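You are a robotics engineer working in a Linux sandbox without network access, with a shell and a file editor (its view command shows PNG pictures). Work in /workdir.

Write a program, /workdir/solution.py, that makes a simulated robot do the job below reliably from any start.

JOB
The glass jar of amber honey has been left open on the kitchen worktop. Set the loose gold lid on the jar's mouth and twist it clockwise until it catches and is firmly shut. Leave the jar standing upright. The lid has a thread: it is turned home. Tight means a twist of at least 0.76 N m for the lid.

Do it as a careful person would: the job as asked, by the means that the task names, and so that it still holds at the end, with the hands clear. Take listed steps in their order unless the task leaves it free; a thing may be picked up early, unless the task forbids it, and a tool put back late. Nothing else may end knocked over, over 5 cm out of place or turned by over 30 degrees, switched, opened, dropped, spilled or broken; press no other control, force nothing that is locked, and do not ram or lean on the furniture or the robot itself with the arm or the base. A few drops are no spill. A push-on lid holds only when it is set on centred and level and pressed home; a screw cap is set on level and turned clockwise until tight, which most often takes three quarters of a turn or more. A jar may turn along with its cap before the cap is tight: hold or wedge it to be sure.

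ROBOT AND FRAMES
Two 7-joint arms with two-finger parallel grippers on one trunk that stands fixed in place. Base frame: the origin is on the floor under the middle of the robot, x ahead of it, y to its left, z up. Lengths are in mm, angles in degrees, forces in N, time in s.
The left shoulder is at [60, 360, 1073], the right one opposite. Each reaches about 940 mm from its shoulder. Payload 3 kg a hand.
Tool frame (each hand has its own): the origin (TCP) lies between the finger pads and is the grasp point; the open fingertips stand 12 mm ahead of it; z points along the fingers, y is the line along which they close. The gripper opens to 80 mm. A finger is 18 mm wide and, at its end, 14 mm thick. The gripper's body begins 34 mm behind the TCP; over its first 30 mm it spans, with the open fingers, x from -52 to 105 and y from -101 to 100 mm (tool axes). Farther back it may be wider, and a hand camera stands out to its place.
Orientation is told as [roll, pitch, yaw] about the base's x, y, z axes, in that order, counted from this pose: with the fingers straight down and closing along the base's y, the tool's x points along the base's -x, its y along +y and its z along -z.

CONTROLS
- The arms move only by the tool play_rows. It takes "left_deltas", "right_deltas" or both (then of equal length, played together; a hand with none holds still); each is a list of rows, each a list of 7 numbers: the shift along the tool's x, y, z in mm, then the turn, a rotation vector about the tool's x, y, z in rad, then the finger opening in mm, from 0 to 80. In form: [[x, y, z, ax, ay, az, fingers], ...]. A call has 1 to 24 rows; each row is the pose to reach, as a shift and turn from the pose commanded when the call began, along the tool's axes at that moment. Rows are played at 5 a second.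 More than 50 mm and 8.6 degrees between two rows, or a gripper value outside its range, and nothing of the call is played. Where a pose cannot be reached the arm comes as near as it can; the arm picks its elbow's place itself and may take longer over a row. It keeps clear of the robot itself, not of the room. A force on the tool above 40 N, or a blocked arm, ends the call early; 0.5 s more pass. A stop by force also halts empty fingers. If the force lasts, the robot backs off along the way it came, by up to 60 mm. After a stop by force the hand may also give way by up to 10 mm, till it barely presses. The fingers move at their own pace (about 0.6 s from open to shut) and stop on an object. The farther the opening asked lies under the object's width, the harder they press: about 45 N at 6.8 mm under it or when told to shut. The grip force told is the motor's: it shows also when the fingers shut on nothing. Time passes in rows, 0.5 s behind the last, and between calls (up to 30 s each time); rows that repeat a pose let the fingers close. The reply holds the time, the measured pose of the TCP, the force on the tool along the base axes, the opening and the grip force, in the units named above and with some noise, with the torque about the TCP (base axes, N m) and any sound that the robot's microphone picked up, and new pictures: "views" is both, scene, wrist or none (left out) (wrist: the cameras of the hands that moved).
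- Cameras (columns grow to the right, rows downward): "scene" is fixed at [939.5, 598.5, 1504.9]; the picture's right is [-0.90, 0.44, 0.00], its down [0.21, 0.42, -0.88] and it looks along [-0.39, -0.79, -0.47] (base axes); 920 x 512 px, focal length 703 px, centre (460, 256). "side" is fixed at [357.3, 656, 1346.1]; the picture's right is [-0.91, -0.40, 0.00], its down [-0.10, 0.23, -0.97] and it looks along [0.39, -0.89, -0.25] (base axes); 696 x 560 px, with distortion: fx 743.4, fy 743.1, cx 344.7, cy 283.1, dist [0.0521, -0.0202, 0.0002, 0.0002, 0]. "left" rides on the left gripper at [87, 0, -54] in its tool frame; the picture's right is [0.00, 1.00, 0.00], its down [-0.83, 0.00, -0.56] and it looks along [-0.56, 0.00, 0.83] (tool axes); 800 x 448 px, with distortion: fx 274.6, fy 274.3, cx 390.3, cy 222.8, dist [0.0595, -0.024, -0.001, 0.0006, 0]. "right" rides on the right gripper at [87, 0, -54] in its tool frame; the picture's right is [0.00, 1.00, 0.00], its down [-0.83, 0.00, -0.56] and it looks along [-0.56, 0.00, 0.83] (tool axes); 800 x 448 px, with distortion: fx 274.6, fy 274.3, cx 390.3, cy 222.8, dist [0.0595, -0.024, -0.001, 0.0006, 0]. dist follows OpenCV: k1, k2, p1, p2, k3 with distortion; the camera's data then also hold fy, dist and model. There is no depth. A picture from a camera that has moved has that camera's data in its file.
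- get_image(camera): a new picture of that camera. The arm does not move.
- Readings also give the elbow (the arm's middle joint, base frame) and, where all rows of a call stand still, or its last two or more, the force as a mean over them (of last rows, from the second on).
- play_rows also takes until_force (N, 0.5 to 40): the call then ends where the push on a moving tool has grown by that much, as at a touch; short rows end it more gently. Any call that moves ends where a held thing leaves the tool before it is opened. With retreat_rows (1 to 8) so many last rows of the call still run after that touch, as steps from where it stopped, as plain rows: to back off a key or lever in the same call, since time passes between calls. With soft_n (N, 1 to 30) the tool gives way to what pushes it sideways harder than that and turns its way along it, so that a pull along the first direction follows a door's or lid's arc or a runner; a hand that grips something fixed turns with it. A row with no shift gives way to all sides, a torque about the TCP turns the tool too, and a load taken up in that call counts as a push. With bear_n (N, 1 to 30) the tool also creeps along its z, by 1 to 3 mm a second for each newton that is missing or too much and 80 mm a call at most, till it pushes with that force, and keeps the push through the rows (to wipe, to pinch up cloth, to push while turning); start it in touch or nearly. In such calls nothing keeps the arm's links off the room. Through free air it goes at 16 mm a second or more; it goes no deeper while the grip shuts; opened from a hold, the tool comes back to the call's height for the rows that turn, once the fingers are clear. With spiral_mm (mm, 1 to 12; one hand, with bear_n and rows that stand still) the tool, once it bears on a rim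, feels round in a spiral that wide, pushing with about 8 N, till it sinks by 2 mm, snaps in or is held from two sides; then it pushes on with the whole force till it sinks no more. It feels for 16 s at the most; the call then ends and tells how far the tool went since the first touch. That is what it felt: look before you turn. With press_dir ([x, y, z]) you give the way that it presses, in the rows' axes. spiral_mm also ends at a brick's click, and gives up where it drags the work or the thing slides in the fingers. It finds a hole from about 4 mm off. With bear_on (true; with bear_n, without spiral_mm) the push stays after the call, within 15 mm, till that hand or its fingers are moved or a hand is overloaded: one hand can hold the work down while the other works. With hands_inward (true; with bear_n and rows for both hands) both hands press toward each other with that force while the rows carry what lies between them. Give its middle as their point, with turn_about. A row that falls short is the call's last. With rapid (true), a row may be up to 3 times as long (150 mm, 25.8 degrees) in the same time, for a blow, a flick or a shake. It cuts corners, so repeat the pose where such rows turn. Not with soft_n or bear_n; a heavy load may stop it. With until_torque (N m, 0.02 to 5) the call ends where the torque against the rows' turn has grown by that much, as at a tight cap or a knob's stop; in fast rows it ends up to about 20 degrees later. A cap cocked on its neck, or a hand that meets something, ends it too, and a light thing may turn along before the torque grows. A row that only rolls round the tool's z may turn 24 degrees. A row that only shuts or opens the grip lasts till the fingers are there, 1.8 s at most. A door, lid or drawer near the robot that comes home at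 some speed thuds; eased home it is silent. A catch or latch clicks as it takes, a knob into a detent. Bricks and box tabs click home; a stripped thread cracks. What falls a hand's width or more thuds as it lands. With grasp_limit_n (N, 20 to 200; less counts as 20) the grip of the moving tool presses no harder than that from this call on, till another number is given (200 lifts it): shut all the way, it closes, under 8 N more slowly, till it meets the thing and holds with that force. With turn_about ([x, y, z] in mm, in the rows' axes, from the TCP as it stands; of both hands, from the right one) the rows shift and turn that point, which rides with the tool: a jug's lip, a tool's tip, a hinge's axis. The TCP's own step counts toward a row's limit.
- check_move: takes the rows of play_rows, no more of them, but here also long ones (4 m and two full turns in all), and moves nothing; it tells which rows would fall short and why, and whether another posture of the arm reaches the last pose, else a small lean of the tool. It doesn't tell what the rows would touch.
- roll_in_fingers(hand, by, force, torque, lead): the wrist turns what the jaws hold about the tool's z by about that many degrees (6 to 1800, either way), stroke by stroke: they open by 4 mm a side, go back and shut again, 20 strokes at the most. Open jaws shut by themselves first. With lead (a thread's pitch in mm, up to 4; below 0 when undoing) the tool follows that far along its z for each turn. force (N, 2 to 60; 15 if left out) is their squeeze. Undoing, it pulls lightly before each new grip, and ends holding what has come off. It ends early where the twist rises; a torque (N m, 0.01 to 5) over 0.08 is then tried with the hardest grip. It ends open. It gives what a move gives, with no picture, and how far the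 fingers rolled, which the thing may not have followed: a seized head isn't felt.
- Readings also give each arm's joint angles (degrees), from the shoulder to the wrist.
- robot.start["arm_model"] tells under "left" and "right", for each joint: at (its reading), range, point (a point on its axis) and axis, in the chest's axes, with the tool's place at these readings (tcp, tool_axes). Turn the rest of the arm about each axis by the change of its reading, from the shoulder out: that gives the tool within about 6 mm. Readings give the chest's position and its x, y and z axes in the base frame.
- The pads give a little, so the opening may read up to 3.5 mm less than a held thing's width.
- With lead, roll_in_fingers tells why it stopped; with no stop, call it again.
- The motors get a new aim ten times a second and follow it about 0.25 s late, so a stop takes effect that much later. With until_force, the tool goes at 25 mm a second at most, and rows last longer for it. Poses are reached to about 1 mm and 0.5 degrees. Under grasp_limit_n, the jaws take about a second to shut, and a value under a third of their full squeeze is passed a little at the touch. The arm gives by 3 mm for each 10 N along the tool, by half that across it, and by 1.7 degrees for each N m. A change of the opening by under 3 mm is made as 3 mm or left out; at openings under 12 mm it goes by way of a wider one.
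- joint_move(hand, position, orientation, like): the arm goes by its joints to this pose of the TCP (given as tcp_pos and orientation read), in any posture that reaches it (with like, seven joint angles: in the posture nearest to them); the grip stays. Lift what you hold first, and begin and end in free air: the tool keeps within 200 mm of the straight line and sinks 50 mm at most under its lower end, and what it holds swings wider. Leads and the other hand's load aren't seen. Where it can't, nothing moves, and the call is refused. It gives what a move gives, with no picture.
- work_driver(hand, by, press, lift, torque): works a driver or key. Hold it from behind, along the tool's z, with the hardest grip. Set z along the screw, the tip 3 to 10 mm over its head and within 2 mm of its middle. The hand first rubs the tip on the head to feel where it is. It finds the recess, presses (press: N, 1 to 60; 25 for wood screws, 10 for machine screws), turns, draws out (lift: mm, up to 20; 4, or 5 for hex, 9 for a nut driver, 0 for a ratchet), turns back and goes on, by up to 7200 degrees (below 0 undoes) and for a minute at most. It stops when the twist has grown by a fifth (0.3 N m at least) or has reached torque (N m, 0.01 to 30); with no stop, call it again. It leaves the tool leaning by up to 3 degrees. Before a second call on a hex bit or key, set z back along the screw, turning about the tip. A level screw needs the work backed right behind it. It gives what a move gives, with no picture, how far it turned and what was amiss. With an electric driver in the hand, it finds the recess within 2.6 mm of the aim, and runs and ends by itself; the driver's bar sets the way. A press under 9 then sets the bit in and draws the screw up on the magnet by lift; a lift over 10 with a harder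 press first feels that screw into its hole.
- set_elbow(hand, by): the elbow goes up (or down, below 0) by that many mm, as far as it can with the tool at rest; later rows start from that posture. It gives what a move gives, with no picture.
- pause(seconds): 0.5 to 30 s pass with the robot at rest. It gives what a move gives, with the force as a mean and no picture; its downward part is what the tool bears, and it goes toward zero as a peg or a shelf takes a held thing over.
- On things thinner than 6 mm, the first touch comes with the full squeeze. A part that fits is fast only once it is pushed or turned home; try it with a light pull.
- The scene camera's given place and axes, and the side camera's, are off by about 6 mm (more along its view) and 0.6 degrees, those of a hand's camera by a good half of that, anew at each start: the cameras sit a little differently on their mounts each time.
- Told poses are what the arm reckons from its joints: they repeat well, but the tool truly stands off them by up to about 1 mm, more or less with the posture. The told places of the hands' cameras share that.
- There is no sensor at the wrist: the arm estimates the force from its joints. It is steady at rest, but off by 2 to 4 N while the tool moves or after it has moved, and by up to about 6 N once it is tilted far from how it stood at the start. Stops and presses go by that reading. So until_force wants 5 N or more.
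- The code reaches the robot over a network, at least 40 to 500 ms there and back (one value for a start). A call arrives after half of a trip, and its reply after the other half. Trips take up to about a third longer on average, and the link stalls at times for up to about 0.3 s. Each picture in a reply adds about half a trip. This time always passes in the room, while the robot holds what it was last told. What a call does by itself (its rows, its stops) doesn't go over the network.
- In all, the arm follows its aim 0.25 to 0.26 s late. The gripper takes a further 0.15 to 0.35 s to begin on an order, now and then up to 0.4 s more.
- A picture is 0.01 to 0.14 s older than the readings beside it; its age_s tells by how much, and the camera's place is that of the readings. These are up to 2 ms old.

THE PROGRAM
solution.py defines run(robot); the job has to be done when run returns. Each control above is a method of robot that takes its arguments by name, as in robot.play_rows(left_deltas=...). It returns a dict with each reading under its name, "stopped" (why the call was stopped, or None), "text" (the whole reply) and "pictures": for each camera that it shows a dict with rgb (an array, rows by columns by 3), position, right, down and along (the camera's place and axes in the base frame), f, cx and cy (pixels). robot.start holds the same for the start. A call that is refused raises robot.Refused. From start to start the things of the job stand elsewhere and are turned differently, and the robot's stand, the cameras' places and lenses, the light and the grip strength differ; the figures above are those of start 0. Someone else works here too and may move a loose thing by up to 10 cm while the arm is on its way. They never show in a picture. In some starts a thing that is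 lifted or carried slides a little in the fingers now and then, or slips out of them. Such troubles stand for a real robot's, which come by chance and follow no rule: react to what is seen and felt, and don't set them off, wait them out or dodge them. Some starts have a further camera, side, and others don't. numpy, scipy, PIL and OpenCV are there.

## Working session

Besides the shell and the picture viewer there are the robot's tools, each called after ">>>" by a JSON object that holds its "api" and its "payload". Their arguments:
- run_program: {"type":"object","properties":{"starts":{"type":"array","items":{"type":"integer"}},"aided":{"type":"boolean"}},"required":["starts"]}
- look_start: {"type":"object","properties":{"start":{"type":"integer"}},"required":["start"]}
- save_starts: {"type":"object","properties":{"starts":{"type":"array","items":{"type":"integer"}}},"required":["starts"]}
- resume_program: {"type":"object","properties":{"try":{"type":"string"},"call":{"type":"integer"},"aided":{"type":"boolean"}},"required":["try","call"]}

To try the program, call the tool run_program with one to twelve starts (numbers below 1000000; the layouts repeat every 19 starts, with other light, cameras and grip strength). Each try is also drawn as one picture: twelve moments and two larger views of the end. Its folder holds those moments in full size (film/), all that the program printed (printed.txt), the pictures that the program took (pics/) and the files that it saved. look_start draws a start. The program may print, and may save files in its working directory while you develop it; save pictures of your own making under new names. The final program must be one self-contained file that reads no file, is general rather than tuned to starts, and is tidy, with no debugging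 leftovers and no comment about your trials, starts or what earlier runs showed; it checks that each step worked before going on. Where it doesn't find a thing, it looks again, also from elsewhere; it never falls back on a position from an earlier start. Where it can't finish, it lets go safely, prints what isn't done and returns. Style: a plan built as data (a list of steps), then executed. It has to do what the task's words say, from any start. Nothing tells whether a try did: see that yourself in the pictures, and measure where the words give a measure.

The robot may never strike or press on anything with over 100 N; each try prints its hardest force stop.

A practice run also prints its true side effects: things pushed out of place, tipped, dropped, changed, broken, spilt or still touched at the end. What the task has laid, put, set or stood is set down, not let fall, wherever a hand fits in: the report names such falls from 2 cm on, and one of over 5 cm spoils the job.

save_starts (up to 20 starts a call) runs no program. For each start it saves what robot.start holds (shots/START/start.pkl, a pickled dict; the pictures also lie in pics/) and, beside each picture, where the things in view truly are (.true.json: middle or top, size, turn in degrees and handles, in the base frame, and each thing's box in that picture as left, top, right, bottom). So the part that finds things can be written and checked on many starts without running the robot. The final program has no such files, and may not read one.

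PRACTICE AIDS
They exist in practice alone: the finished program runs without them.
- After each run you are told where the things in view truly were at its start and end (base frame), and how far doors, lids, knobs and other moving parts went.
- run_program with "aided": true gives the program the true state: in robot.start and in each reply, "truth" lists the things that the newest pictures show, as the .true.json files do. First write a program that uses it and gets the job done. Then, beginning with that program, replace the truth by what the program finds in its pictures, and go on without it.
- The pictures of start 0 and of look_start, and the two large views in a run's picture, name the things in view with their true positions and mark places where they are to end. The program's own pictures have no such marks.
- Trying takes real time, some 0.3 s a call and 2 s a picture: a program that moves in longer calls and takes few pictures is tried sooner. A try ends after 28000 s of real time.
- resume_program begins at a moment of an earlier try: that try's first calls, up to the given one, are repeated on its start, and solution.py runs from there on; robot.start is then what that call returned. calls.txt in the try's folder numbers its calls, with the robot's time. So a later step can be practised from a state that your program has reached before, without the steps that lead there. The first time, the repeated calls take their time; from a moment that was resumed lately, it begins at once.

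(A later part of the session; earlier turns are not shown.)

```bash
cd /workdir/dev; ls; cat build.sh xbuild.sh show.sh; cat p_head.py p_view.py p_fit.py
```

```text
a.png
b.png
build.sh
cache
camutil.py
devutil.py
e1.py
e2.py
e3.py
e4.py
e5.py
e6.py
e7.py
kin.py
lay.py
lib.py
lib0.py
mont.py
p_fit.py
p_head.py
p_job.py
p_plan.py
p_robot.py
p_robot0.py
p_room.py
p_trace.py
p_view.py
show.sh
t1.py
t10.py
t11.py
t12.py
t13.py
t14.py
t15.py
t16.py
t2.py
t3.py
t4.py
t5.py
t6.py
t7.py
t8.py
t9.py
x_carry.py
x_lid.py
x_tight.py
xbuild.sh
cd /workdir/dev; cat p_head.py p_view.py p_fit.py p_room.py p_plan.py p_robot.py p_trace.py p_job.py > ../solution.py; python3 -m pyflakes ../solution.py 2>/dev/null; python3 -m py_compile ../solution.py
#!/bin/sh
cd /workdir/dev; cat p_head.py p_view.py p_fit.py p_room.py p_plan.py p_robot.py p_trace.py p_job.py $1 > ../solution.py
#!/bin/sh
# usage: show.sh run-prefix [pattern]
for d in /workdir/runs/$1*; do echo "#### $d $(grep -m1 -oE 'w 6[6-9]\.[0-9] [2-6][0-9]\.[0-9]' $d/trace.txt)"; grep -E "${2:-SEE (close|rim|seat|home)|twist|released|Could|TEXT}" $d/trace.txt | cut -c1-190 | awk '/^twist/{printf "%s ", $2; next} {print}'; done
import contextlib
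import itertools
from collections import Counter, namedtuple

import cv2
import numpy as np
from scipy import ndimage
from scipy.spatial.transform import Rotation

UP = np.array([0.0, 0.0, 1.0])
FINGERS_DOWN = np.diag([-1.0, 1.0, -1.0])
SIDE = {"left": 1, "right": -1}
OPEN, AJAR, SHUT = 80.0, 72.0, 0.0
LEVEL, UPRIGHT, FREE = np.eye(6)[:2], np.eye(6)[:3], np.eye(6)[:5]

RIM_HEIGHT = 96.0           # of the jar's mouth over its foot
SEAT_DEPTH = 7.5            # how far the lid sinks over the mouth before its thread takes
TIGHT = 0.76                # N m
TWIST_SURE, TWIST_AIM = TIGHT + 0.22, TIGHT + 0.4   # the arms read a twist only roughly
NECK_GRIP, BODY_GRIP, LID_GRIP = 53.0, 68.5, 58.5   # widths that the fingers read
STAND_OFF = 80.0            # how far back from a grip a hand stops to look
TWIST_TILT = 22.0           # keeps the twisting hand off the holding hand's camera
STROKE = (45.0, -25.0)      # yaws of the twisting hand against the holding hand


class Setback(Exception):
    """A step did not work out."""


def check(condition, complaint):
    if not condition:
        raise Setback(complaint)


def unit(vectors):
    return vectors / np.linalg.norm(vectors, axis=-1, keepdims=True)


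def turn(vector):
    """Rotation matrix of a rotation vector (rad)."""
    return cv2.Rodrigues(np.asarray(vector, float))[0]


def attitude(pose):
    """Tool axes of poses (x, y, z, yaw, tilt).

    At yaw 0 the camera is on the robot's side of the hand; a tilt above 0 lowers the camera.
    """
    angles = pose[..., 3:].reshape(-1, 2) * [1, -1]
    return Rotation.from_euler("ZY", angles, degrees=True).as_matrix().reshape(*pose.shape[:-1], 3, 3) @ FINGERS_DOWN


def pose_at(place, yaw, tilt):
    return np.array([*place, yaw, tilt], float)


def shifted(pose, shift):
    moved = pose.copy()
    moved[..., :3] += shift
    return moved


def backed(pose, distance):
    """The pose that lies this far back along the fingers."""
    return shifted(pose, -distance * attitude(pose)[..., 2])


def through(start, waypoints, step=40.0, angle=7.0):
    """Evenly spaced poses along straight lines from just after start through the waypoints."""
    path = []
    for a, b in zip([start, *waypoints], waypoints):
        count = max(1, np.linalg.norm((b - a)[:3]) / step, np.linalg.norm((b - a)[3:]) / angle)
        path += list(np.linspace(a, b, int(np.ceil(count)) + 1)[1:])
    return path

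class View:
    """A hand camera's picture, with its mount's error (shift, turn; camera axes) taken out."""

    def __init__(self, hand, picture, mount):
        self.hand, self.picture = hand, picture
        self.told = np.array([picture[k] for k in ("right", "down", "along")], float).T
        self.matrix = np.array([[picture["f"], 0, picture["cx"]],
                                [0, picture.get("fy", picture["f"]), picture["cy"]], [0, 0, 1.0]])
        self.dist = np.array(picture.get("dist", np.zeros(5)), float)
        self.log = np.log(picture["rgb"].astype(np.float32) + 6)
        self.set_mount(mount)

    def set_mount(self, mount):
        self.place = self.picture["position"] + self.told @ mount[:3]
        self.axes = self.told @ turn(np.radians(mount[3:]))

    def set_white(self, white):
        """Maps of how gold, amber, warm and dark each pixel is; `white` is the worktop's colour."""
        soft = cv2.GaussianBlur(self.log, (0, 0), 0.6) - white
        red, yellow = soft[..., 0] - soft[..., 1], soft[..., 1] - soft[..., 2]
        gold = yellow - 1.5 * np.maximum(red - 0.35, 0) + 3 * np.minimum(red + 0.05, 0)
        self.tint = {"gold": np.clip(gold, 0, 0.8), "amber": np.clip(red - 0.3 * yellow, 0, 0.5),
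                     "warm": np.clip(red + yellow, 0, 0.6), "dark": -0.6 * soft.mean(2)}

    def pixel_size(self, point):
        """The width of a pixel at a point, in mm."""
        return np.linalg.norm(point - self.place) / self.matrix[0, 0]

    def project(self, points):
        """Pixels of points; -1 for those outside the picture."""
        local = (points - self.place) @ self.axes
        depth = np.maximum(local[..., 2], 1e-3)
        x, y = np.clip(local[..., 0] / depth, -9, 9), np.clip(local[..., 1] / depth, -9, 9)
        k1, k2, p1, p2, k3 = self.dist
        r2 = x * x + y * y
        gain = 1 + r2 * (k1 + r2 * (k2 + r2 * k3))
        u = self.matrix[0, 0] * (x * gain + 2 * p1 * x * y + p2 * (r2 + 2 * x * x)) + self.matrix[0, 2]
        v = self.matrix[1, 1] * (y * gain + p1 * (r2 + 2 * y * y) + 2 * p2 * x * y) + self.matrix[1, 2]
        rows, columns = self.log.shape[:2]
        inside = (local[..., 2] > 5) & (r2 < 2.6) & (u > 1) & (u < columns - 2) & (v > 1) & (v < rows - 2)
        return np.where(inside[..., None], np.stack([u, v], -1), -1).astype(np.float32)


def sample(image, pixels):
    return cv2.remap(image, pixels, None, cv2.INTER_LINEAR, borderMode=cv2.BORDER_CONSTANT)


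CELL = 2.0
MAP_X, MAP_Y = np.arange(340, 1260, CELL), np.arange(-460, 460, CELL)


def plane(z, every=1):
    x, y = np.meshgrid(MAP_X[::every], MAP_Y[::every], indexing="ij")
    return np.stack([x, y, np.full_like(x, z)], -1)


def grain(view, z):
    """The fine pattern that a view shows on the level plane at z, as a map; 0 where unseen."""
    pixels = view.project(plane(z))
    grey = sample(view.log.mean(2), pixels)
    band = cv2.GaussianBlur(grey, (0, 0), 0.8) - cv2.GaussianBlur(grey, (0, 0), 2.2)
    band /= np.sqrt(cv2.GaussianBlur(band * band, (0, 0), 2.0) + 1e-5)
    return band * ndimage.minimum_filter(pixels[..., 0] >= 0, 5)


def same_spots(first, second, reach, half=11, pitch=24):
    """Places (x, y) in two grain maps that show the same spot."""
    found, edge = [], half + reach
    for i, j in itertools.product(*(range(edge, n - edge, pitch) for n in first.shape)):
        patch = first[i - half:i + half + 1, j - half:j + half + 1]
        if not patch.all() or not second[i, j]:
            continue
        score = cv2.matchTemplate(second[i - edge:i + edge + 1, j - edge:j + edge + 1], patch, cv2.TM_CCOEFF_NORMED)
        a, b = np.unravel_index(score.argmax(), score.shape)
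        if score[a, b] < 0.6 or min(a, b) == 0 or max(a, b) == 2 * reach or (score > 0.7 * score[a, b]).sum() > 12:
            continue
        fine = [0.5 * (s[0] - s[2]) / (s[0] - 2 * s[1] + s[2]) for s in (score[a - 1:a + 2, b], score[a, b - 1:b + 2])]
        here = np.array([MAP_X[i], MAP_Y[j]])
        found.append([here, here + CELL * (np.array([a, b]) + fine - reach)])
    return np.array(found).reshape(-1, 2, 2)


def rough_height(first, second):
    """Height of the level surface on which two views agree most."""
    heights = np.arange(780.0, 1050.0, 15.0)
    counts = [len(same_spots(grain(first, z), grain(second, z), 6, pitch=36)) for z in heights]
    return heights[np.argmax(ndimage.gaussian_filter1d(np.array(counts, float), 0.7))]


def calibrate(views, z):
    """The worktop's height and the cameras' mount errors that make the views agree on its pattern.

    Unknowns: the height, six numbers for each mount, and six more for each view's own small error.
    """
    spread = np.r_[50.0, np.tile([3, 3, 3, 0.4, 0.4, 0.4], 2), np.tile([0.5, 0.5, 0.5, 0.06, 0.06, 0.06], len(views))]
    columns = [np.r_[0, 1 + 6 * (view.hand == "right") + np.arange(6), 13 + 6 * k + np.arange(6)]
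               for k, view in enumerate(views)]
    guess = np.zeros(len(spread))

    def landing(k, rays, own):
        """Where rays of view k meet the worktop, for the unknowns `own` of that view."""
        views[k].set_mount(own[1:7] + own[7:])
        rays = rays @ views[k].axes.T
        return (views[k].place[:2] + rays[:, :2] * (z + own[0] - views[k].place[2]) / rays[:, 2:]).ravel()

    for reach in (10, 3):
        height = z + guess[0]
        maps = [grain(view, height) for view in views]
        pairs = []
        for pair in itertools.combinations(range(len(views)), 2):
            spots = same_spots(maps[pair[0]], maps[pair[1]], reach)
            spots = np.concatenate([spots, np.full((len(spots), 2, 1), height)], 2)
            pairs.append([(k, (spots[:, n] - views[k].place) @ views[k].axes) for n, k in enumerate(pair)])
        for _ in range(4):
            normal, pull = np.diag(spread ** -2), -guess / spread ** 2
            for pair in pairs:
                gap, slope = 0, np.zeros((2 * len(pair[0][1]), len(guess)))
                for sign, (k, rays) in zip((1, -1), pair):
                    own = guess[columns[k]]
                    here = landing(k, rays, own)
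                    gap = gap + sign * here
                    slope[:, columns[k]] += sign * np.array([landing(k, rays, own + d) - here
                                                             for d in 0.01 * np.eye(13)]).T / 0.01
                weight = 1 / (1 + (gap / 1.5) ** 2)
                normal, pull = normal + slope.T @ (slope * weight[:, None]), pull - slope.T @ (gap * weight)
            guess = guess + np.linalg.solve(normal, pull)
        for k, view in enumerate(views):
            view.set_mount(guess[columns[k]][1:7] + guess[columns[k]][7:])
    return z + guess[0], {"left": guess[1:7], "right": guess[7:13]}


def bare_worktop(views, z):
    """For each view, the map cells where it sees the worktop itself, as another view from well apart does."""
    maps = [grain(view, z) for view in views]
    seen = [np.zeros(m.shape, bool) for m in maps]
    for i, j in itertools.combinations(range(len(views)), 2):
        if np.linalg.norm(views[i].place - views[j].place) > 150:
            agree = cv2.GaussianBlur(maps[i] * maps[j], (0, 0), 4.0) > 0.45
            agree = ndimage.binary_opening(agree, np.ones((3, 3)), iterations=3)
            seen[i] |= agree
            seen[j] |= agree
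    return seen


def first_broad(marks, bare, breadth):
    """The mark of the first row of a map from which on the worktop is seen to be this broad."""
    broad = ndimage.minimum_filter1d(bare.sum(1), 31, origin=-15) * CELL > breadth
    check(broad.any(), "the worktop is not in sight")
    return marks[np.argmax(broad)]


# A part is the hull of some circles (radius, height over the thing's foot) and the tint in which it stands out.
# Its outline counts where it faces down by less than `dip`.
Part = namedtuple("Part", "rings tint dip", defaults=[1.0])
# A shape is seen where at least the share `enough` of its parts' outlines lies on clear edges.
Shape = namedtuple("Shape", "name parts enough")

HONEY = [(34.5, 55.0), (33.0, 59.0)]
RIM = Shape("jar's mouth", [Part([(27.0, 94.5), (26.4, 95.6), (25.4, RIM_HEIGHT)], "dark", 0.15)], 0.4)
JAR = Shape("jar", [Part(HONEY, "warm"), Part([(31.0, 0.0), (34.5, 6.0), *HONEY], "warm"), *RIM.parts], 0.38)
LID = Shape("lid", [Part([(29.7, 0.0), (29.7, 12.0), (28.0, 14.0)], "gold")], 0.55)

Sighting = namedtuple("Sighting", "foot axis share")


def outline(view, part, foot, axes=np.eye(3), count=120):
    """Points on a part's silhouette, and the directions that lead out of it across the line of sight."""
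    angle = np.linspace(0, 2 * np.pi, 72, endpoint=False)
    points = foot + np.concatenate([np.c_[r * np.cos(angle), r * np.sin(angle), np.full(72, h)]
                                    for r, h in part.rings]) @ axes.T
    sight = unit(points.mean(0) - view.place)
    across = np.linalg.svd(sight[None])[2][1:]
    flat = (points - view.place) @ across.T / ((points - view.place) @ sight)[:, None]
    corners = cv2.convexHull((1e3 * flat).astype(np.float32), returnPoints=False).ravel()
    corners = np.r_[corners, corners[0]]
    run = np.r_[0, np.cumsum(np.linalg.norm(np.diff(flat[corners], axis=0), axis=1))]
    marks = np.linspace(0, run[-1], count, endpoint=False)
    edge = np.stack([np.interp(marks, run, points[corners, k]) for k in range(3)], 1)
    out = unit(np.cross(np.roll(edge, -1, 0) - np.roll(edge, 1, 0), edge - view.place))
    out *= np.sign(np.sum(out * (edge - edge.mean(0))))
    counts = out[:, 2] > -part.dip
    return edge[None, counts], out[counts]


def contrast(view, part, edge, out, gap):
    """How much more of the part's tint lies just inside these edge points than just outside."""
    inner, outer = view.project(edge - gap * out), view.project(edge + gap * out)
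    tint = view.tint[part.tint]
    return np.clip(sample(tint, inner) - sample(tint, outer), -0.3, 0.3) * (inner[..., 0] >= 0) * (outer[..., 0] >= 0)


def share_seen(views, shape, foot, axes):
    """The share of a shape's outline that lies on clear edges, in the better half of the views."""
    shares = [np.mean([np.mean(contrast(view, part, *outline(view, part, foot, axes),
                                        2 * max(1, view.pixel_size(foot))) > 0.15) for part in shape.parts])
              for view in views]
    return np.mean(sorted(shares)[len(views) // 2:])


def fit(views, shape, foot, moves, span):
    """Fit a shape's outline within `span` of a place. `moves` lists the shifts and turns that it may make."""
    axes = np.eye(3)
    pairs = list(itertools.product(views, shape.parts))
    for stride, count in ((span / 6, 6), (span / 24, 4)):
        steps = range(-count, count + 1)
        shifts = stride * np.array(list(itertools.product(steps, steps, [0])))
        total = 0
        for view, part in pairs:
            edge, out = outline(view, part, foot)
            total += contrast(view, part, edge + shifts[:, None], out, max(stride, 2 * view.pixel_size(foot))).sum(1)
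        foot = foot + shifts[np.argmax(total)]
    for reach in (3.0, 2.0, 1.2, 0.8, 0.8):
        slopes, offsets, weights = [], [], []
        for view, part in pairs:
            edge, out = outline(view, part, foot, axes)
            pixel = view.pixel_size(foot)
            along = np.linspace(-1, 1, 41) * max(reach, 3 * pixel)
            profile = contrast(view, part, edge + along[:, None, None] * out, out, 1.5 * pixel)
            profile = ndimage.gaussian_filter(profile, (3.0, 0.6), mode=("nearest", "wrap"))
            best = profile.argmax(0)
            offsets.append(along[best])
            weights.append(np.clip(profile.max(0) / 0.08 - 0.4, 0, 1) * (best > 0) * (best < 40)
                           / (1 + (2 * along[best] / along[-1]) ** 2) ** 2)
            slopes.append(np.c_[out, np.cross(edge[0] - foot, out)] @ moves.T)
        slope, offset, weight = map(np.concatenate, (slopes, offsets, weights))
        step = np.linalg.solve(slope.T @ (slope * weight[:, None]) + 0.05 * np.eye(len(moves)),
                               slope.T @ (offset * weight)) @ moves
        foot, axes = foot + step[:3], turn(step[3:]) @ axes
    return Sighting(foot, axes[:, 2], share_seen(views, shape, foot, axes))


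def search(views, shape, tint, z, region):
    """The foot of a thing of this shape and tint that stands on the map cells `region`."""
    height = shape.parts[0].rings[-1][1] - 3
    cells = plane(z + height, 2)
    votes = sum(sample(view.tint[tint], view.project(cells)) for view in views) / len(views)
    votes = cv2.GaussianBlur(votes, (0, 0), 4) * region[::2, ::2]
    peaks = np.argwhere((votes == ndimage.maximum_filter(votes, 11)) & (votes > 0.04))
    sightings = [fit(views, shape, cells[i, j] - height * UP, LEVEL, 36)
                 for i, j in sorted(peaks, key=lambda peak: -votes[tuple(peak)])[:5]]
    note(None, 'find', None, shape, max(sightings, key=lambda sighting: sighting.share, default=None))  #dbg
    check(any(sighting.share > shape.enough for sighting in sightings), f"the {shape.name} is not to be seen")
    return max(sightings, key=lambda sighting: sighting.share).foot
```

```bash
cd /workdir/dev; cat p_room.py p_plan.py p_robot.py
```

```text
# The open hand and its wrist as balls: x, y, z in the tool's axes, and radius.
HAND_BALLS = np.array([(0, side * y, z, r) for side in (-1, 1)
                       for y, z, r in [(47, 2, 12), (58, -18, 14), (40, -58, 25), (80, -58, 25), (40, -88, 25),
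                                       (80, -88, 25), (55, -140, 35)]]
                      + [(0, 0, -58, 25), (-36, 0, -62, 22), (93, 0, -66, 21), (50, 0, -88, 25), (0, 0, -135, 50),
                         (0, 0, -207, 62)], float)
WRIST_BACK, WRIST_OFFSET, ARM_LENGTH = 207.0, 88.0, 717.0
VOXEL = 4 * CELL


def balls_and_reach(hand, poses):
    """Balls that cover a hand and its forearm's end in these poses, and how much reach the arm has to spare."""
    axes = attitude(poses)
    fingers = axes[..., 2]
    wrist = poses[..., :3] - WRIST_BACK * fingers
    shoulder = np.array([60.0, 360.0 * SIDE[hand], 1073.0])
    inward = unit(np.cross(fingers, np.cross(shoulder - wrist, fingers)))
    forearm = wrist + WRIST_OFFSET * inward
    centres = np.concatenate([poses[..., None, :3] + HAND_BALLS[:, :3] @ np.swapaxes(axes, -1, -2),
                              forearm[..., None, :]], -2)
    radii = np.broadcast_to(np.r_[HAND_BALLS[:, 3], 62][:, None], (*centres.shape[:-1], 1))
    return np.concatenate([centres, radii], -1), ARM_LENGTH - np.linalg.norm(forearm - shoulder, axis=-1)


class Worktop:
    """The worktop's height, its front edge and its colour, and the room that the things on it leave free."""

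    def __init__(self, views, z):
        seen = bare_worktop(views, z)
        bare = np.sum(seen, 0) >= 3
        self.z, self.edge = z, first_broad(MAP_X, bare, 150) + 7
        end = first_broad(MAP_Y, np.sum(seen, 0).T >= 4, 180)
        self.area = (MAP_X[:, None] > self.edge) & (MAP_Y > end) & ndimage.binary_dilation(bare, iterations=25)
        self.white = {}
        for hand in SIDE:
            colours = np.concatenate([sample(view.log, view.project(plane(z)))[cells]
                                      for view, cells in zip(views, seen) if view.hand == hand])
            self.white[hand] = np.median(colours - colours.mean(1, keepdims=True), 0)

        # Space is solid unless the worktop was seen through it, or it lies well away from any thing's foot.
        self.voxels = np.stack(np.meshgrid(MAP_X[::4], MAP_Y[::4], z + np.arange(4, 500, VOXEL), indexing="ij"), -1)
        feet = ~bare & (MAP_X[:, None] > self.edge + 60) & (MAP_Y > end + 40)
        near = ndimage.distance_transform_edt(~ndimage.binary_opening(feet, iterations=4)) * CELL < 40
        self.solid = near[::4, ::4, None] & (self.voxels[..., 2] < z + 250)
        for view, cells in zip(views, seen):
            rays = self.voxels[self.solid] - view.place
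            ends = view.place[:2] + rays[:, :2] * (z - view.place[2]) / np.minimum(rays[:, 2:], -1)
            self.solid[self.solid] = ~ndimage.map_coordinates(cells, (ends - self.voxels[0, 0, 0, :2]).T / CELL, order=0)
        self.distance = None

    def leave_out(self, feet):
        """Take the things of the job out of the map: they move, and are reckoned with one by one."""
        for foot in feet:
            self.solid[np.linalg.norm(self.voxels[:, :, 0, :2] - foot[:2], axis=-1) < 50] = False
        pieces, _ = ndimage.label(self.solid)
        self.solid &= np.isin(pieces, pieces[..., :6])
        # Wall cupboards hang over the back of a worktop.
        cupboard = (self.voxels[..., 0] > self.edge + 230) & (self.voxels[..., 2] > self.z + 480)
        self.distance = ndimage.distance_transform_edt(~(self.solid | cupboard)) * VOXEL - 10

    def clearance(self, points):
        cells = np.moveaxis(points - self.voxels[0, 0, 0], -1, 0) / VOXEL
        return ndimage.map_coordinates(self.distance, cells, order=1, mode="nearest")

    def room(self, hand, poses, others):
        """For each pose, the least of its clearances, also from the balls `others`, and of its spare reach."""
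        balls, reach = balls_and_reach(hand, poses)
        apart = np.linalg.norm(balls[..., None, :3] - others[:, :3], axis=-1) - others[:, 3]
        free = np.minimum(self.clearance(balls[..., :3]), apart.min(-1, initial=np.inf)) - balls[..., 3]
        return np.minimum(free.min(-1), reach - 10)

    def parked(self, hand):
        return pose_at([self.edge, 250 * SIDE[hand], self.z + 270], -25 * SIDE[hand], 20)

    def way_in(self, hand, grips):
        """Waypoints from the parked pose to each of the grips; the last but one is the pose for looking."""
        look = backed(grips, STAND_OFF)
        above = shifted(look, np.maximum(self.z + 200 - look[..., 2:3], 0) * UP)
        gate = above.copy()
        gate[..., :3] = self.parked(hand)[:3]
        gate[..., 1] = SIDE[hand] * np.clip(SIDE[hand] * above[..., 1], 100, 250)
        return [gate, above, look, grips]

    def room_along(self, hand, waypoints, others):
        waypoints = np.broadcast_arrays(*waypoints)
        return np.min([self.room(hand, np.linspace(a, b, 4), others) for a, b in zip(waypoints, waypoints[1:])], (0, 1))


# Things as balls: x, y, z from the foot, and radius.
JAR_BALLS = np.array([(0, 0, 25, 40), (0, 0, 55, 40), (0, 0, 85, 33)], float)
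LID_BALLS = np.array([(0, 0, -12, 38)], float)
NOTHING = np.zeros((0, 4))
CARRY = 18.0 * UP           # low, but the jar cannot drag while its neck is still between the fingers

Carry = namedtuple("Carry", "hand grip route")
Layout = namedtuple("Layout", "carry hold pick")


def standing(balls, foot):
    return balls + np.r_[foot, 0]


def top_grips(foot, floor, yaws, tilts):
    """Grips from above on a round thing, with the fingertips' lowest corner `floor` over its foot."""
    angles = np.array(list(itertools.product(yaws, tilts)), float)
    tilt = np.radians(angles[:, 1:])
    return np.c_[foot + (floor + 12 * np.cos(tilt) + 9 * np.abs(np.sin(tilt))) * UP, angles]


def side_grip(foot, yaw):
    """The grip that holds the jar's body from the side, with the camera up."""
    return backed(pose_at(foot + 50 * UP, yaw, -82), 5)


def twist_grip(foot, yaw):
    """The grip on the lid as it sits on the jar."""
    return top_grips(foot, RIM_HEIGHT - 13, [yaw], [TWIST_TILT])[0]


def way_across(pick, jar, hold):
    """Waypoints that take a picked lid up, beside the jar, away from the holding hand, and over the mouth."""
    lifted = shifted(pick, (RIM_HEIGHT + 12) * UP)
    over = lifted.copy()
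    over[..., :2], over[..., 3] = jar[:2], hold[3] + 25
    return [lifted, shifted(over, 60 * attitude(hold)[:, 2] * [1, 1, 0]), over]


def lid_pick(top, lid, jar, hold):
    """The left hand's best grip on the lying lid while the right hand holds the jar, and the room it has."""
    grips = top_grips(lid, 3.0, range(-180, 61, 15), (TWIST_TILT, 30))
    others = np.r_[standing(JAR_BALLS, jar), balls_and_reach("right", hold)[0]]
    room = top.room_along("left", top.way_in("left", grips) + way_across(grips, jar, hold)[:2], others)
    best = np.argmax(np.minimum(room, 20) - 0.5 * grips[:, 4] - 0.03 * np.abs(grips[:, 3] - hold[3] - 25))
    return grips[best], room[best]


def jar_carries(top, jar, spot, lid):
    """Ways to take the jar by its neck, low over the worktop and round the lid, to a spot."""
    aside = unit(np.cross(spot - jar, UP))
    for swerve in (0, 40, -40, 80, -80, 120, -120):
        route = [CARRY, (spot - jar) / 2 + swerve * aside + CARRY, spot - jar + CARRY]
        feet = jar + np.concatenate([np.linspace(a, b, 12) for a, b in zip(route, route[1:])])
        gaps = np.minimum(np.linalg.norm(feet - lid, axis=1) - 65, top.clearance(feet + 50 * UP) - 35)
        if gaps.min() >= min(15, gaps[0] - 1) and feet[:, 0].min() >= min(top.edge + 50, jar[0]):
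            break
    else:
        return []
    choices = []
    for hand, other in itertools.permutations(SIDE):
        grips = top_grips(jar, RIM_HEIGHT - 13, -SIDE[hand] * np.arange(-60, 181, 15), range(-40, 41, 10))
        way = top.way_in(hand, grips) + [shifted(grips, shift) for shift in route]
        way += top.way_in(hand, shifted(grips, spot - jar))[::-1]
        room = top.room_along(hand, way, balls_and_reach(other, top.parked(other))[0])
        choices += [(0.3 * abs(grip[4]) + 0.05 * abs(grip[3]) - min(free, 30), Carry(hand, grip, route))
                    for grip, free in zip(grips, room) if free > 0]
    return [carry for _, carry in sorted(choices, key=lambda choice: choice[0])[:3]]


def layouts(top, jar, lid):
    """Places for the jar where both hands can work on it, best first, each with the grips that it takes."""
    spots = [np.array([top.edge + x, y, top.z]) for x in (70, 100, 130) for y in range(-100, 141, 30)]
    choices = []
    for spot, yaw in itertools.product([jar] * int(jar[1] > -110) + spots, (-105, -95, -85, -75)):
        hold = side_grip(spot, yaw)
        room = min(top.room_along("right", top.way_in("right", hold), standing(LID_BALLS, lid)),
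                   top.room_along("left", [twist_grip(spot, yaw + angle) for angle in STROKE], NOTHING),
                   np.linalg.norm(spot - lid) - 90)
        if room > 0:
            pick, pick_room = lid_pick(top, lid, spot, hold)
            trouble = 0.2 * abs(yaw + 90) + (0 if spot is jar else 12 + 0.02 * np.linalg.norm(spot - jar))
            choices += [(trouble - min(room, pick_room, 20), spot, hold, pick)] * int(pick_room > 0)
    for _, spot, hold, pick in sorted(choices, key=lambda choice: choice[0]):
        for carry in [None] if spot is jar else jar_carries(top, jar, spot, lid):
            yield Layout(carry, hold, pick)


class Hands:
    """Both arms, with their latest readings."""

    def __init__(self, robot):
        self.robot, self.state = robot, dict(robot.start)
        self.opening = {hand: OPEN for hand in SIDE}

    def read(self, hand, name):
        return np.array(self.state[f"{hand}_{name}"], float)

    def axes(self, hand):
        return Rotation.from_euler("xyz", self.read(hand, "orientation"), degrees=True).as_matrix() @ FINGERS_DOWN

    def pose(self, hand):
        _, closing, fingers = self.axes(hand).T
        lowest = -180 - 45 * SIDE[hand]
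        yaw = (np.degrees(np.arctan2(-closing[0], closing[1])) - lowest) % 360 + lowest
        tilt = np.degrees(np.arctan2(np.cross(closing, UP) @ fingers, -fingers[2]))
        return pose_at(self.read(hand, "tcp_pos"), yaw, tilt)

    def rows(self, hand, path):
        place, axes = self.read(hand, "tcp_pos"), self.axes(hand)
        return [np.r_[(pose[:3] - place) @ axes, Rotation.from_matrix(axes.T @ attitude(pose)).as_rotvec(),
                      self.opening[hand]].tolist() for pose in path]

    def reaches(self, hand, waypoints):
        rows = self.rows(hand, through(self.pose(hand), waypoints, 1000, 60))
        return "every row is in reach" in self.robot.check_move(**{hand + "_deltas": rows})["text"]

    def play(self, paths, **options):
        """Play a path for one hand or for each. Returns why it was stopped, or None."""
        count = max(map(len, paths.values()))
        for first in range(0, count, 24):
            marks = range(first, min(first + 24, count))
            rows = {hand + "_deltas": self.rows(hand, [path[min(k, len(path) - 1)] for k in marks])
                    for hand, path in paths.items()}
            self.state.update(self.robot.play_rows(**rows, views="none", **options))
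            trace(self, paths, options)  #dbg
            if self.state["stopped"]:
                break
        return self.state["stopped"]

    def travel(self, step=40.0, **waypoints):
        """Move through free air."""
        stop = self.play({hand: through(self.pose(hand), way, step) + [way[-1]] for hand, way in waypoints.items()})
        check(not stop, f"the move was stopped: {stop}")
        for hand, way in waypoints.items():
            check(np.abs(self.pose(hand) - way[-1]).max() < 6, f"the {hand} hand fell short of its goal")

    def feel(self, hand, goal, force):
        """Move gently toward a pose. Returns why it was stopped, as at a touch, or None."""
        return self.play({hand: through(self.pose(hand), [goal], 4.0)}, until_force=force)

    def press(self, hand, path, force, **options):
        """Play a path while pressing down. Returns why it was stopped, or None."""
        return self.play({hand: path}, bear_n=force, press_dir=(-UP @ self.axes(hand)).tolist(), **options)

    def set_fingers(self, hand, opening):
        """Open or shut the fingers. Returns the width at which they came to rest."""
        self.opening[hand] = opening
        self.play({hand: [self.pose(hand)]})
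        return self.read(hand, "gripper_width")

    def holds(self, hand):
        return self.opening[hand] == SHUT and self.read(hand, "gripper_width") > 20

    def twist(self, rest=0.0):
        """The twist about the vertical between the two hands, but for an offset of the readings."""
        if rest:
            self.state.update(self.robot.pause(seconds=rest))
        return (self.read("left", "ft_torque")[2] - self.read("right", "ft_torque")[2]) / 2

    def picture(self, hand):
        return self.robot.get_image(camera=hand)["pictures"][hand]
```

```bash
cd /workdir/dev; cat p_job.py p_trace.py; cat t16.py lib.py
```

```text
class Job:
    """What is known of the scene, and the steps of the job. The right hand holds the jar, the left the lid."""

    def __init__(self, robot):
        self.hands = Hands(robot)
        self.mounts = {hand: np.zeros(6) for hand in SIDE}
        self.views, self.looked_from = [], {}
        self.top = self.layout = None
        self.jar = self.lid = None      # their feet
        self.surveys, self.best_twist = 0, 0.0

    # Looking

    def view(self, hand):
        return View(hand, self.hands.picture(hand), self.mounts[hand])

    def look_from(self, *way):
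        """Move both hands alike, each on its own side, and take their pictures."""
        self.hands.travel(**{hand: [np.array(pose) * [1, side, 1, side, 1] for pose in way]
                             for hand, side in SIDE.items()})
        return [self.view(hand) for hand in SIDE]

    def see(self, hand, shape, foot, moves, span):
        """Measure, in a new picture, a thing that should be within `span` of a place."""
        view = self.view(hand)
        view.set_white(self.top.white[hand])
        seen = fit([view], shape, foot, moves, span)
        note(self, 'see', view, shape, seen)  #dbg
        check(seen.share > shape.enough and np.linalg.norm(seen.foot - foot) < span,
              f"the {shape.name} is not where it should be")
        return seen

    def lid_on_jar(self):
        """Measure the lid on the jar. Returns how far it has sunk over the mouth, and by what angle it leans."""
        seen = self.see("right", LID, self.jar + (RIM_HEIGHT - SEAT_DEPTH) * UP, FREE, 15)
        self.lid = seen.foot
        return self.jar[2] + RIM_HEIGHT - self.lid[2], np.degrees(np.arccos(seen.axis[2]))

    # Handling

    def close_in(self, hand, shape, foot, grip):
        """Bring a hand before a thing and look at it from there. Returns how far off the thing stands."""
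        way = self.top.way_in(hand, grip)[:-1]
        self.looked_from[hand] = way[-1]
        self.hands.travel(**{hand: way})
        return self.see(hand, shape, foot, LEVEL, 15).foot - foot

    def move_in(self, hand, pose):
        check(not self.hands.feel(hand, pose, 10), "the fingers met something on their way in")

    def grip(self, hand, width):
        check(abs(self.hands.set_fingers(hand, SHUT) - width) < 3.5, "the fingers did not shut on it")

    def carry_lid(self, waypoints, step):
        before = self.hands.pose("left")
        self.hands.travel(step, left=waypoints)
        self.lid = self.lid + (self.hands.pose("left") - before)[:3]

    def centre_lid(self):
        """Bring the held lid level just over the mouth, as the holding hand's camera sees both."""
        goal = self.jar + (RIM_HEIGHT + 3) * UP
        for gain in (1.0, 0.8, 0.6, 0.5, 0.5):
            self.lid, axis, _ = self.see("right", LID, self.lid, FREE, 12)
            pose, miss = self.hands.pose("left"), goal - self.lid
            lean = np.degrees(np.arcsin(np.cross(UP, axis) @ attitude(pose)[:, 1]))
            right_by = np.clip(pose[4] + lean, TWIST_TILT - 7, TWIST_TILT + 15) - pose[4]
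            if np.linalg.norm(miss[:2]) < 0.5 and abs(miss[2]) < 1.5 and abs(right_by) < 2:
                return
            self.carry_lid([pose + [*gain * miss, 0, right_by * (abs(right_by) > 2)]], 4)

    def lower(self, hand):
        """Lower what a hand holds until it stands. Returns whether a touch was felt."""
        pose = self.hands.pose(hand)
        return self.hands.feel(hand, shifted(pose, (self.top.z + 18 - pose[2]) * UP), 7)

    def withdraw(self, hand):
        """Take an open hand out the way it went in, up and back to its parked pose."""
        pose = self.hands.pose(hand)
        way = self.top.way_in(hand, pose)[:1]
        if pose[2] < self.top.z + 190:
            ahead = (pose - self.looked_from[hand])[:3] @ attitude(pose)[:, 2] if pose[4] < -60 else STAND_OFF
            way = self.top.way_in(hand, backed(pose, np.clip(ahead, 0, STAND_OFF) - STAND_OFF))[2::-1]
        self.hands.travel(**{hand: way + [self.top.parked(hand)]})

    def stroke(self):
        """Turn the opened left hand back over the lid. Returns the pose in which its next stroke ends."""
        start, end = (twist_grip(self.jar, self.layout.hold[3] + angle) for angle in STROKE)
        self.hands.travel(left=[start])
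        return end

    # Steps

    def clear_hands(self):
        for hand in [hand for hand in SIDE if hand in self.looked_from]:
            if self.hands.holds(hand) and self.hands.pose(hand)[4] > -60:
                self.lower(hand)
            self.hands.set_fingers(hand, OPEN)
            self.withdraw(hand)
            del self.looked_from[hand]

    def survey(self):
        """Pictures from the front, from the sides and from above; each new survey looks from other places."""
        aside = 35 * (self.surveys % 3)
        self.surveys += 1
        first = [self.view(hand) for hand in SIDE]
        pair = self.look_from((500, 170, 1250, 0, 10))
        z, _ = calibrate(pair, rough_height(*pair))
        edge = first_broad(MAP_X, bare_worktop(pair, z)[0], 150)
        sides = (min(edge + 130, 730), 200 + aside, z + 305, -85, 0)
        above = (min(edge + 250, 810) - aside, 150, z + 300, -195, -35)
        self.views = (first + pair + self.look_from(sides) + self.look_from(above)
                      + self.look_from(sides, (edge, 250, z + 270, -25, 20)))
        z, self.mounts = calibrate(self.views, z)
        self.top = Worktop(self.views, z)
        log('survey', z, self.top.edge, self.mounts)  #dbg

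    def find_things(self):
        for view in self.views:
            view.set_white(self.top.white[view.hand])
        self.jar = search(self.views, JAR, "amber", self.top.z, self.top.area)
        self.lid = search(self.views, LID, "gold", self.top.z, self.top.area)
        self.top.leave_out([self.jar, self.lid])

    def choose_layout(self):
        for layout in itertools.islice(layouts(self.top, self.jar, self.lid), 20):
            carry, hold, pick = layout
            ways = [("right", self.top.way_in("right", hold)), ("left", self.top.way_in("left", pick))]
            if carry:
                route = [shifted(carry.grip, shift) for shift in carry.route]
                ways.append((carry.hand, self.top.way_in(carry.hand, carry.grip) + route))
            log('layout', layout)  #dbg
            if all(self.hands.reaches(hand, way) for hand, way in ways):
                self.layout = layout
                return
        raise Setback("there is no room to work on the jar")

    def bring_jar(self):
        if not self.layout.carry:
            return
        hand, grip, route = self.layout.carry
        off = self.close_in(hand, JAR, self.jar, grip)
        self.move_in(hand, shifted(grip, off))
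        self.grip(hand, NECK_GRIP)
        self.hands.travel(12, **{hand: [shifted(grip, shift) for shift in (off + route[0], *route[1:])]})
        check(self.lower(hand), "the jar did not meet the worktop")
        self.jar = self.jar + route[-1] - CARRY
        self.hands.set_fingers(hand, OPEN)
        self.withdraw(hand)
        del self.looked_from[hand]

    def hold_jar(self):
        yaw = self.layout.hold[3]
        self.jar = self.jar + self.close_in("right", JAR, self.jar, self.layout.hold)
        self.move_in("right", backed(side_grip(self.jar, yaw), 15))
        self.jar = self.see("right", RIM, self.jar, UPRIGHT, 9).foot
        self.move_in("right", side_grip(self.jar, yaw))
        self.grip("right", BODY_GRIP)
        self.jar = self.see("right", RIM, self.jar, UPRIGHT, 9).foot

    def pick_lid(self):
        pick = self.layout.pick
        off = self.close_in("left", LID, self.lid, pick)
        self.lid = self.lid + off
        self.move_in("left", shifted(pick, off))
        self.grip("left", LID_GRIP)
        self.carry_lid(way_across(self.hands.pose("left"), self.jar, self.layout.hold), 25)

    def set_lid(self):
        """Lower the lid over the mouth. Where it stays on the rim, lift it and try again, feeling round."""
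        if not self.hands.holds("left"):
            self.lid_on_jar()
            self.hands.travel(10, left=[top_grips(self.lid, 3.0, [self.layout.hold[3] + 25], [TWIST_TILT])[0]])
            self.grip("left", LID_GRIP)
        for feel_round in (False, False, True, True):
            if self.lid[2] < self.jar[2] + RIM_HEIGHT + 2:
                self.carry_lid([shifted(self.hands.pose("left"), (self.jar[2] + RIM_HEIGHT + 5 - self.lid[2]) * UP)], 4)
            self.centre_lid()
            self.hands.feel("left", shifted(self.hands.pose("left"), -(SEAT_DEPTH + 8) * UP), 6)
            sunk, _ = self.lid_on_jar()
            if feel_round and sunk < 3:
                self.hands.press("left", [self.hands.pose("left")] * 2, 8, spiral_mm=5)
                sunk, _ = self.lid_on_jar()
            if sunk > 3:
                return

    def check_seat(self):
        check(self.hands.holds("right"), "the jar is not held")
        if self.hands.holds("left"):
            self.lower("left")
        self.hands.set_fingers("left", AJAR)
        sunk, lean = self.lid_on_jar()
        check(sunk > SEAT_DEPTH - 2 and lean < 4, "the lid does not sit level over the mouth")

    def turn_home(self):
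        for _ in range(10):
            end = self.stroke()
            self.grip("left", LID_GRIP)
            caught = self.hands.press("left", through(self.hands.pose("left"), [end], angle=4.0), 6, until_torque=0.4)
            self.hands.set_fingers("left", AJAR)
            if caught:
                return
        raise Setback("the lid turns without catching")

    def tighten(self):
        """Turn in small steps, reading the twist at rest against that of the open hand before and after."""
        for _ in range(3):
            end = self.stroke()
            slack, peak = self.hands.twist(rest=1.5), 0.0
            self.grip("left", LID_GRIP)
            for pose in through(self.hands.pose("left"), [end], angle=2.5):
                check(not self.hands.play({"left": [pose] * 4}), "the turn was stopped")
                twist = self.hands.twist() - slack
                peak = max(peak, twist)
                log('twist', round(twist, 2))  #dbg
                slipping = peak > TWIST_SURE and twist < peak - 0.15
                if twist > TWIST_AIM or slipping:
                    break
            self.hands.set_fingers("left", AJAR)
            self.best_twist = max(self.best_twist, peak + (slack - self.hands.twist(rest=1.5)) / 2)
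            log('released', round(peak, 2), round(self.best_twist, 2))  #dbg
            if self.best_twist > TWIST_SURE:
                break
        check(self.best_twist > TIGHT + 0.1, f"the lid took a twist of only {self.best_twist:.2f} N m")
        sunk, lean = self.lid_on_jar()
        check(sunk > SEAT_DEPTH + 1.5 and lean < 4, "the lid has jammed before it is home")

    def check_jar(self):
        views = [self.view(hand) for hand in SIDE]
        for view in views:
            view.set_white(self.top.white[view.hand])
        seen = fit(views, LID, self.lid, UPRIGHT, 15)
        note(self, 'done', views[0], LID, seen)  #dbg
        check(seen.share > LID.enough and abs(seen.foot[2] - self.lid[2]) < 12, "it is not seen where it was left")


# After a setback the work goes on with the step `fallback`.
Step = namedtuple("Step", "name action fallback")
START, SET, SEAT, LET_GO = ("take the hands clear", "set the lid on the mouth", "see that the lid sits level",
                            "let go of the jar")
PLAN = [
    Step(START, Job.clear_hands, START),
    Step("survey the worktop", Job.survey, START),
    Step("find the jar and the lid", Job.find_things, START),
    Step("choose where to work", Job.choose_layout, START),
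    Step("bring the jar within reach of both hands", Job.bring_jar, START),
    Step("hold the jar", Job.hold_jar, START),
    Step("bring the lid over the jar", Job.pick_lid, START),
    Step(SET, Job.set_lid, START),
    Step(SEAT, Job.check_seat, SET),
    Step("turn the lid until it catches", Job.turn_home, SEAT),
    Step("tighten the lid", Job.tighten, SEAT),
    Step(LET_GO, Job.clear_hands, LET_GO),
    Step("see that the shut jar stands", Job.check_jar, None),
]
TRIES = 4


def run(robot):
    robot = Spy(robot)  #dbg
    job, names = Job(robot), [step.name for step in PLAN]
    setbacks, at = Counter(), 0
    while at < len(PLAN):
        step = PLAN[at]
        log('== ' + step.name)  #dbg
        try:
            step.action(job)
            at += 1
        except (Setback, robot.Refused) as trouble:
            print(f"Could not {step.name}: {trouble}.")
            log(f"Could not {step.name}: {trouble}")  #dbg
            setbacks[step.name] += 1
            if not step.fallback or setbacks[step.name] == TRIES:
                with contextlib.suppress(Setback, robot.Refused):
                    job.clear_hands()
                print("Not done: " + "; ".join(names[at:]) + ".")
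                return
            at = names.index(step.fallback)
    print(f"The jar stands upright, and its lid is shut with a twist of {job.best_twist:.2f} N m.")


import pickle
np.set_printoptions(precision=1, suppress=True, linewidth=220)
TRUTH, LOG, NOTES = {}, open('trace.txt', 'w'), []
def log(*a): print(*a, file=LOG, flush=True)
class Spy:
    def __init__(s, robot): s.robot, s.start, s.Refused = robot, robot.start, robot.Refused; s.see(robot.start)
    def see(s, rep):
        for t in rep.get('truth', []):
            if t['name'] == 'honey jar': TRUTH['jar'] = t
            if t['name'] == 'lid' and 'size' in t and 50 < max(t['size'][:2]) < 70: TRUTH['lid'] = t
        rest = [l for l in rep.get('text', '').split('\n') if l and not l.startswith(('time_s', 'left_', 'right_', 'chest', 'every row', 'stopped in')) and 'joints allow a turn' not in l and 'taken' not in l and 'so far' not in l]
        if rest and rep is not s.start: log('   TEXT', str(rest)[:400])
        return rep
    def __getattr__(s, name): return lambda **k: s.see(getattr(s.robot, name)(**k))
def trace(self, paths, options):
    s = self.state
    for h, p in paths.items():
        log(f"  {s['time_s']:6.1f} {h:5} {self.pose(h)} err {self.pose(h) - p[-1]} F {self.read(h, 'contact_force')} Tz {s['left_ft_torque'][2]} {s['right_ft_torque'][2]} w {s[h + '_gripper_width']} {s[h + '_finger_force']} {(s['stopped'] or '')[:90]}")
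def note(job, tag, view, shape, seen, *more):
    name = 'lid' if shape is LID else 'jar'; t = TRUTH.get(name); err = None
    if seen is None: return log('  SEE', tag, name, 'nothing')
    if t: err = seen.foot - np.r_[t['centre'][:2], t['foot_top_z'][0]]
    rel = seen.foot - job.jar if job and job.jar is not None else ''
    log('  SEE', tag, shape.name[:5], seen.foot, 'sure', round(float(seen.share), 2), 'err', err, 'tilt', t and t.get('tilt'), 'yaw', t and t.get('yaw'), 'axis', np.degrees(seen.axis[:2]), 'rel', rel, *[np.round(m, 2) for m in more])
    if view is not None:
        NOTES.append(dict(tag=tag, name=name, shape=shape.name, hand=view.hand, picture={**view.picture, 'rgb': cv2.imencode('.png', view.picture['rgb'])[1]}, mount=job.mounts[view.hand], white=job.top.white[view.hand], foot=seen.foot, axis=seen.axis, sure=seen.share, truth=dict(TRUTH), jar=job.jar, z=job.top.z, left=job.hands.pose('left')))
        pickle.dump(NOTES, open('notes.pkl', 'wb'))
exec(open('lib.py').read())
R={}
for d in sorted(glob.glob('/workdir/runs/01[12]_start*')):
    for n in notes(os.path.basename(d)):
        S,mv,sp={'close':(JAR if n['name']=='jar' else LID,LEVEL,15),'rim':(RIM,UPRIGHT,9),'hover':(LID,FREE,12),'seat':(LID,FREE,15),'home':(LID,FREE,15)}[n['tag']]
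        g=n['true'].copy()
        if n['tag']=='close': g[2]=n['z']
        if n['tag'] in('seat','home'): g=n['jar']+88.5*UP
        s=fit([n['view']],S,g+[3,-3,0],mv,sp)
        far=[fit([n['view']],S,g+np.r_[d_*np.cos(a),d_*np.sin(a),0],mv,sp) for a in (0,1.57,3.14,4.7) for d_ in (25,45)]
        bad=max([f.share for f in far if np.linalg.norm(f.foot-s.foot)>4],default=0)
        R.setdefault((n['tag'],n['name']),[]).append((s.share,bad,np.linalg.norm(s.foot-n['true']),np.linalg.norm(s.foot-n['foot'])))
for k,v in R.items(): v=np.array(v); print(k,len(v),'share min/med',v[:,0].min().round(2),np.median(v[:,0]).round(2),'false max',np.sort(v[:,1])[-3:],'err max',v[:,2].max().round(1),'change',np.sort(v[:,3])[-3:])
for _f in ['p_head.py','p_view.py','p_fit.py','p_room.py','p_plan.py','devutil.py']: exec(open('/workdir/dev/'+_f).read())
def note(*a): pass
def notes(run):
    N=pickle.load(open(f'/workdir/runs/{run}/notes.pkl','rb'))
    for n in N:
        p=dict(n['picture']); p['rgb']=cv2.imdecode(p['rgb'],1)
        v=View(n['hand'],p,n['mount']); v.set_white(n['white']); n['view']=v
        t=n['truth'].get(n['name']); n['true']=np.r_[t['centre'][:2],t['foot_top_z'][0]] if t else None
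    return N
```

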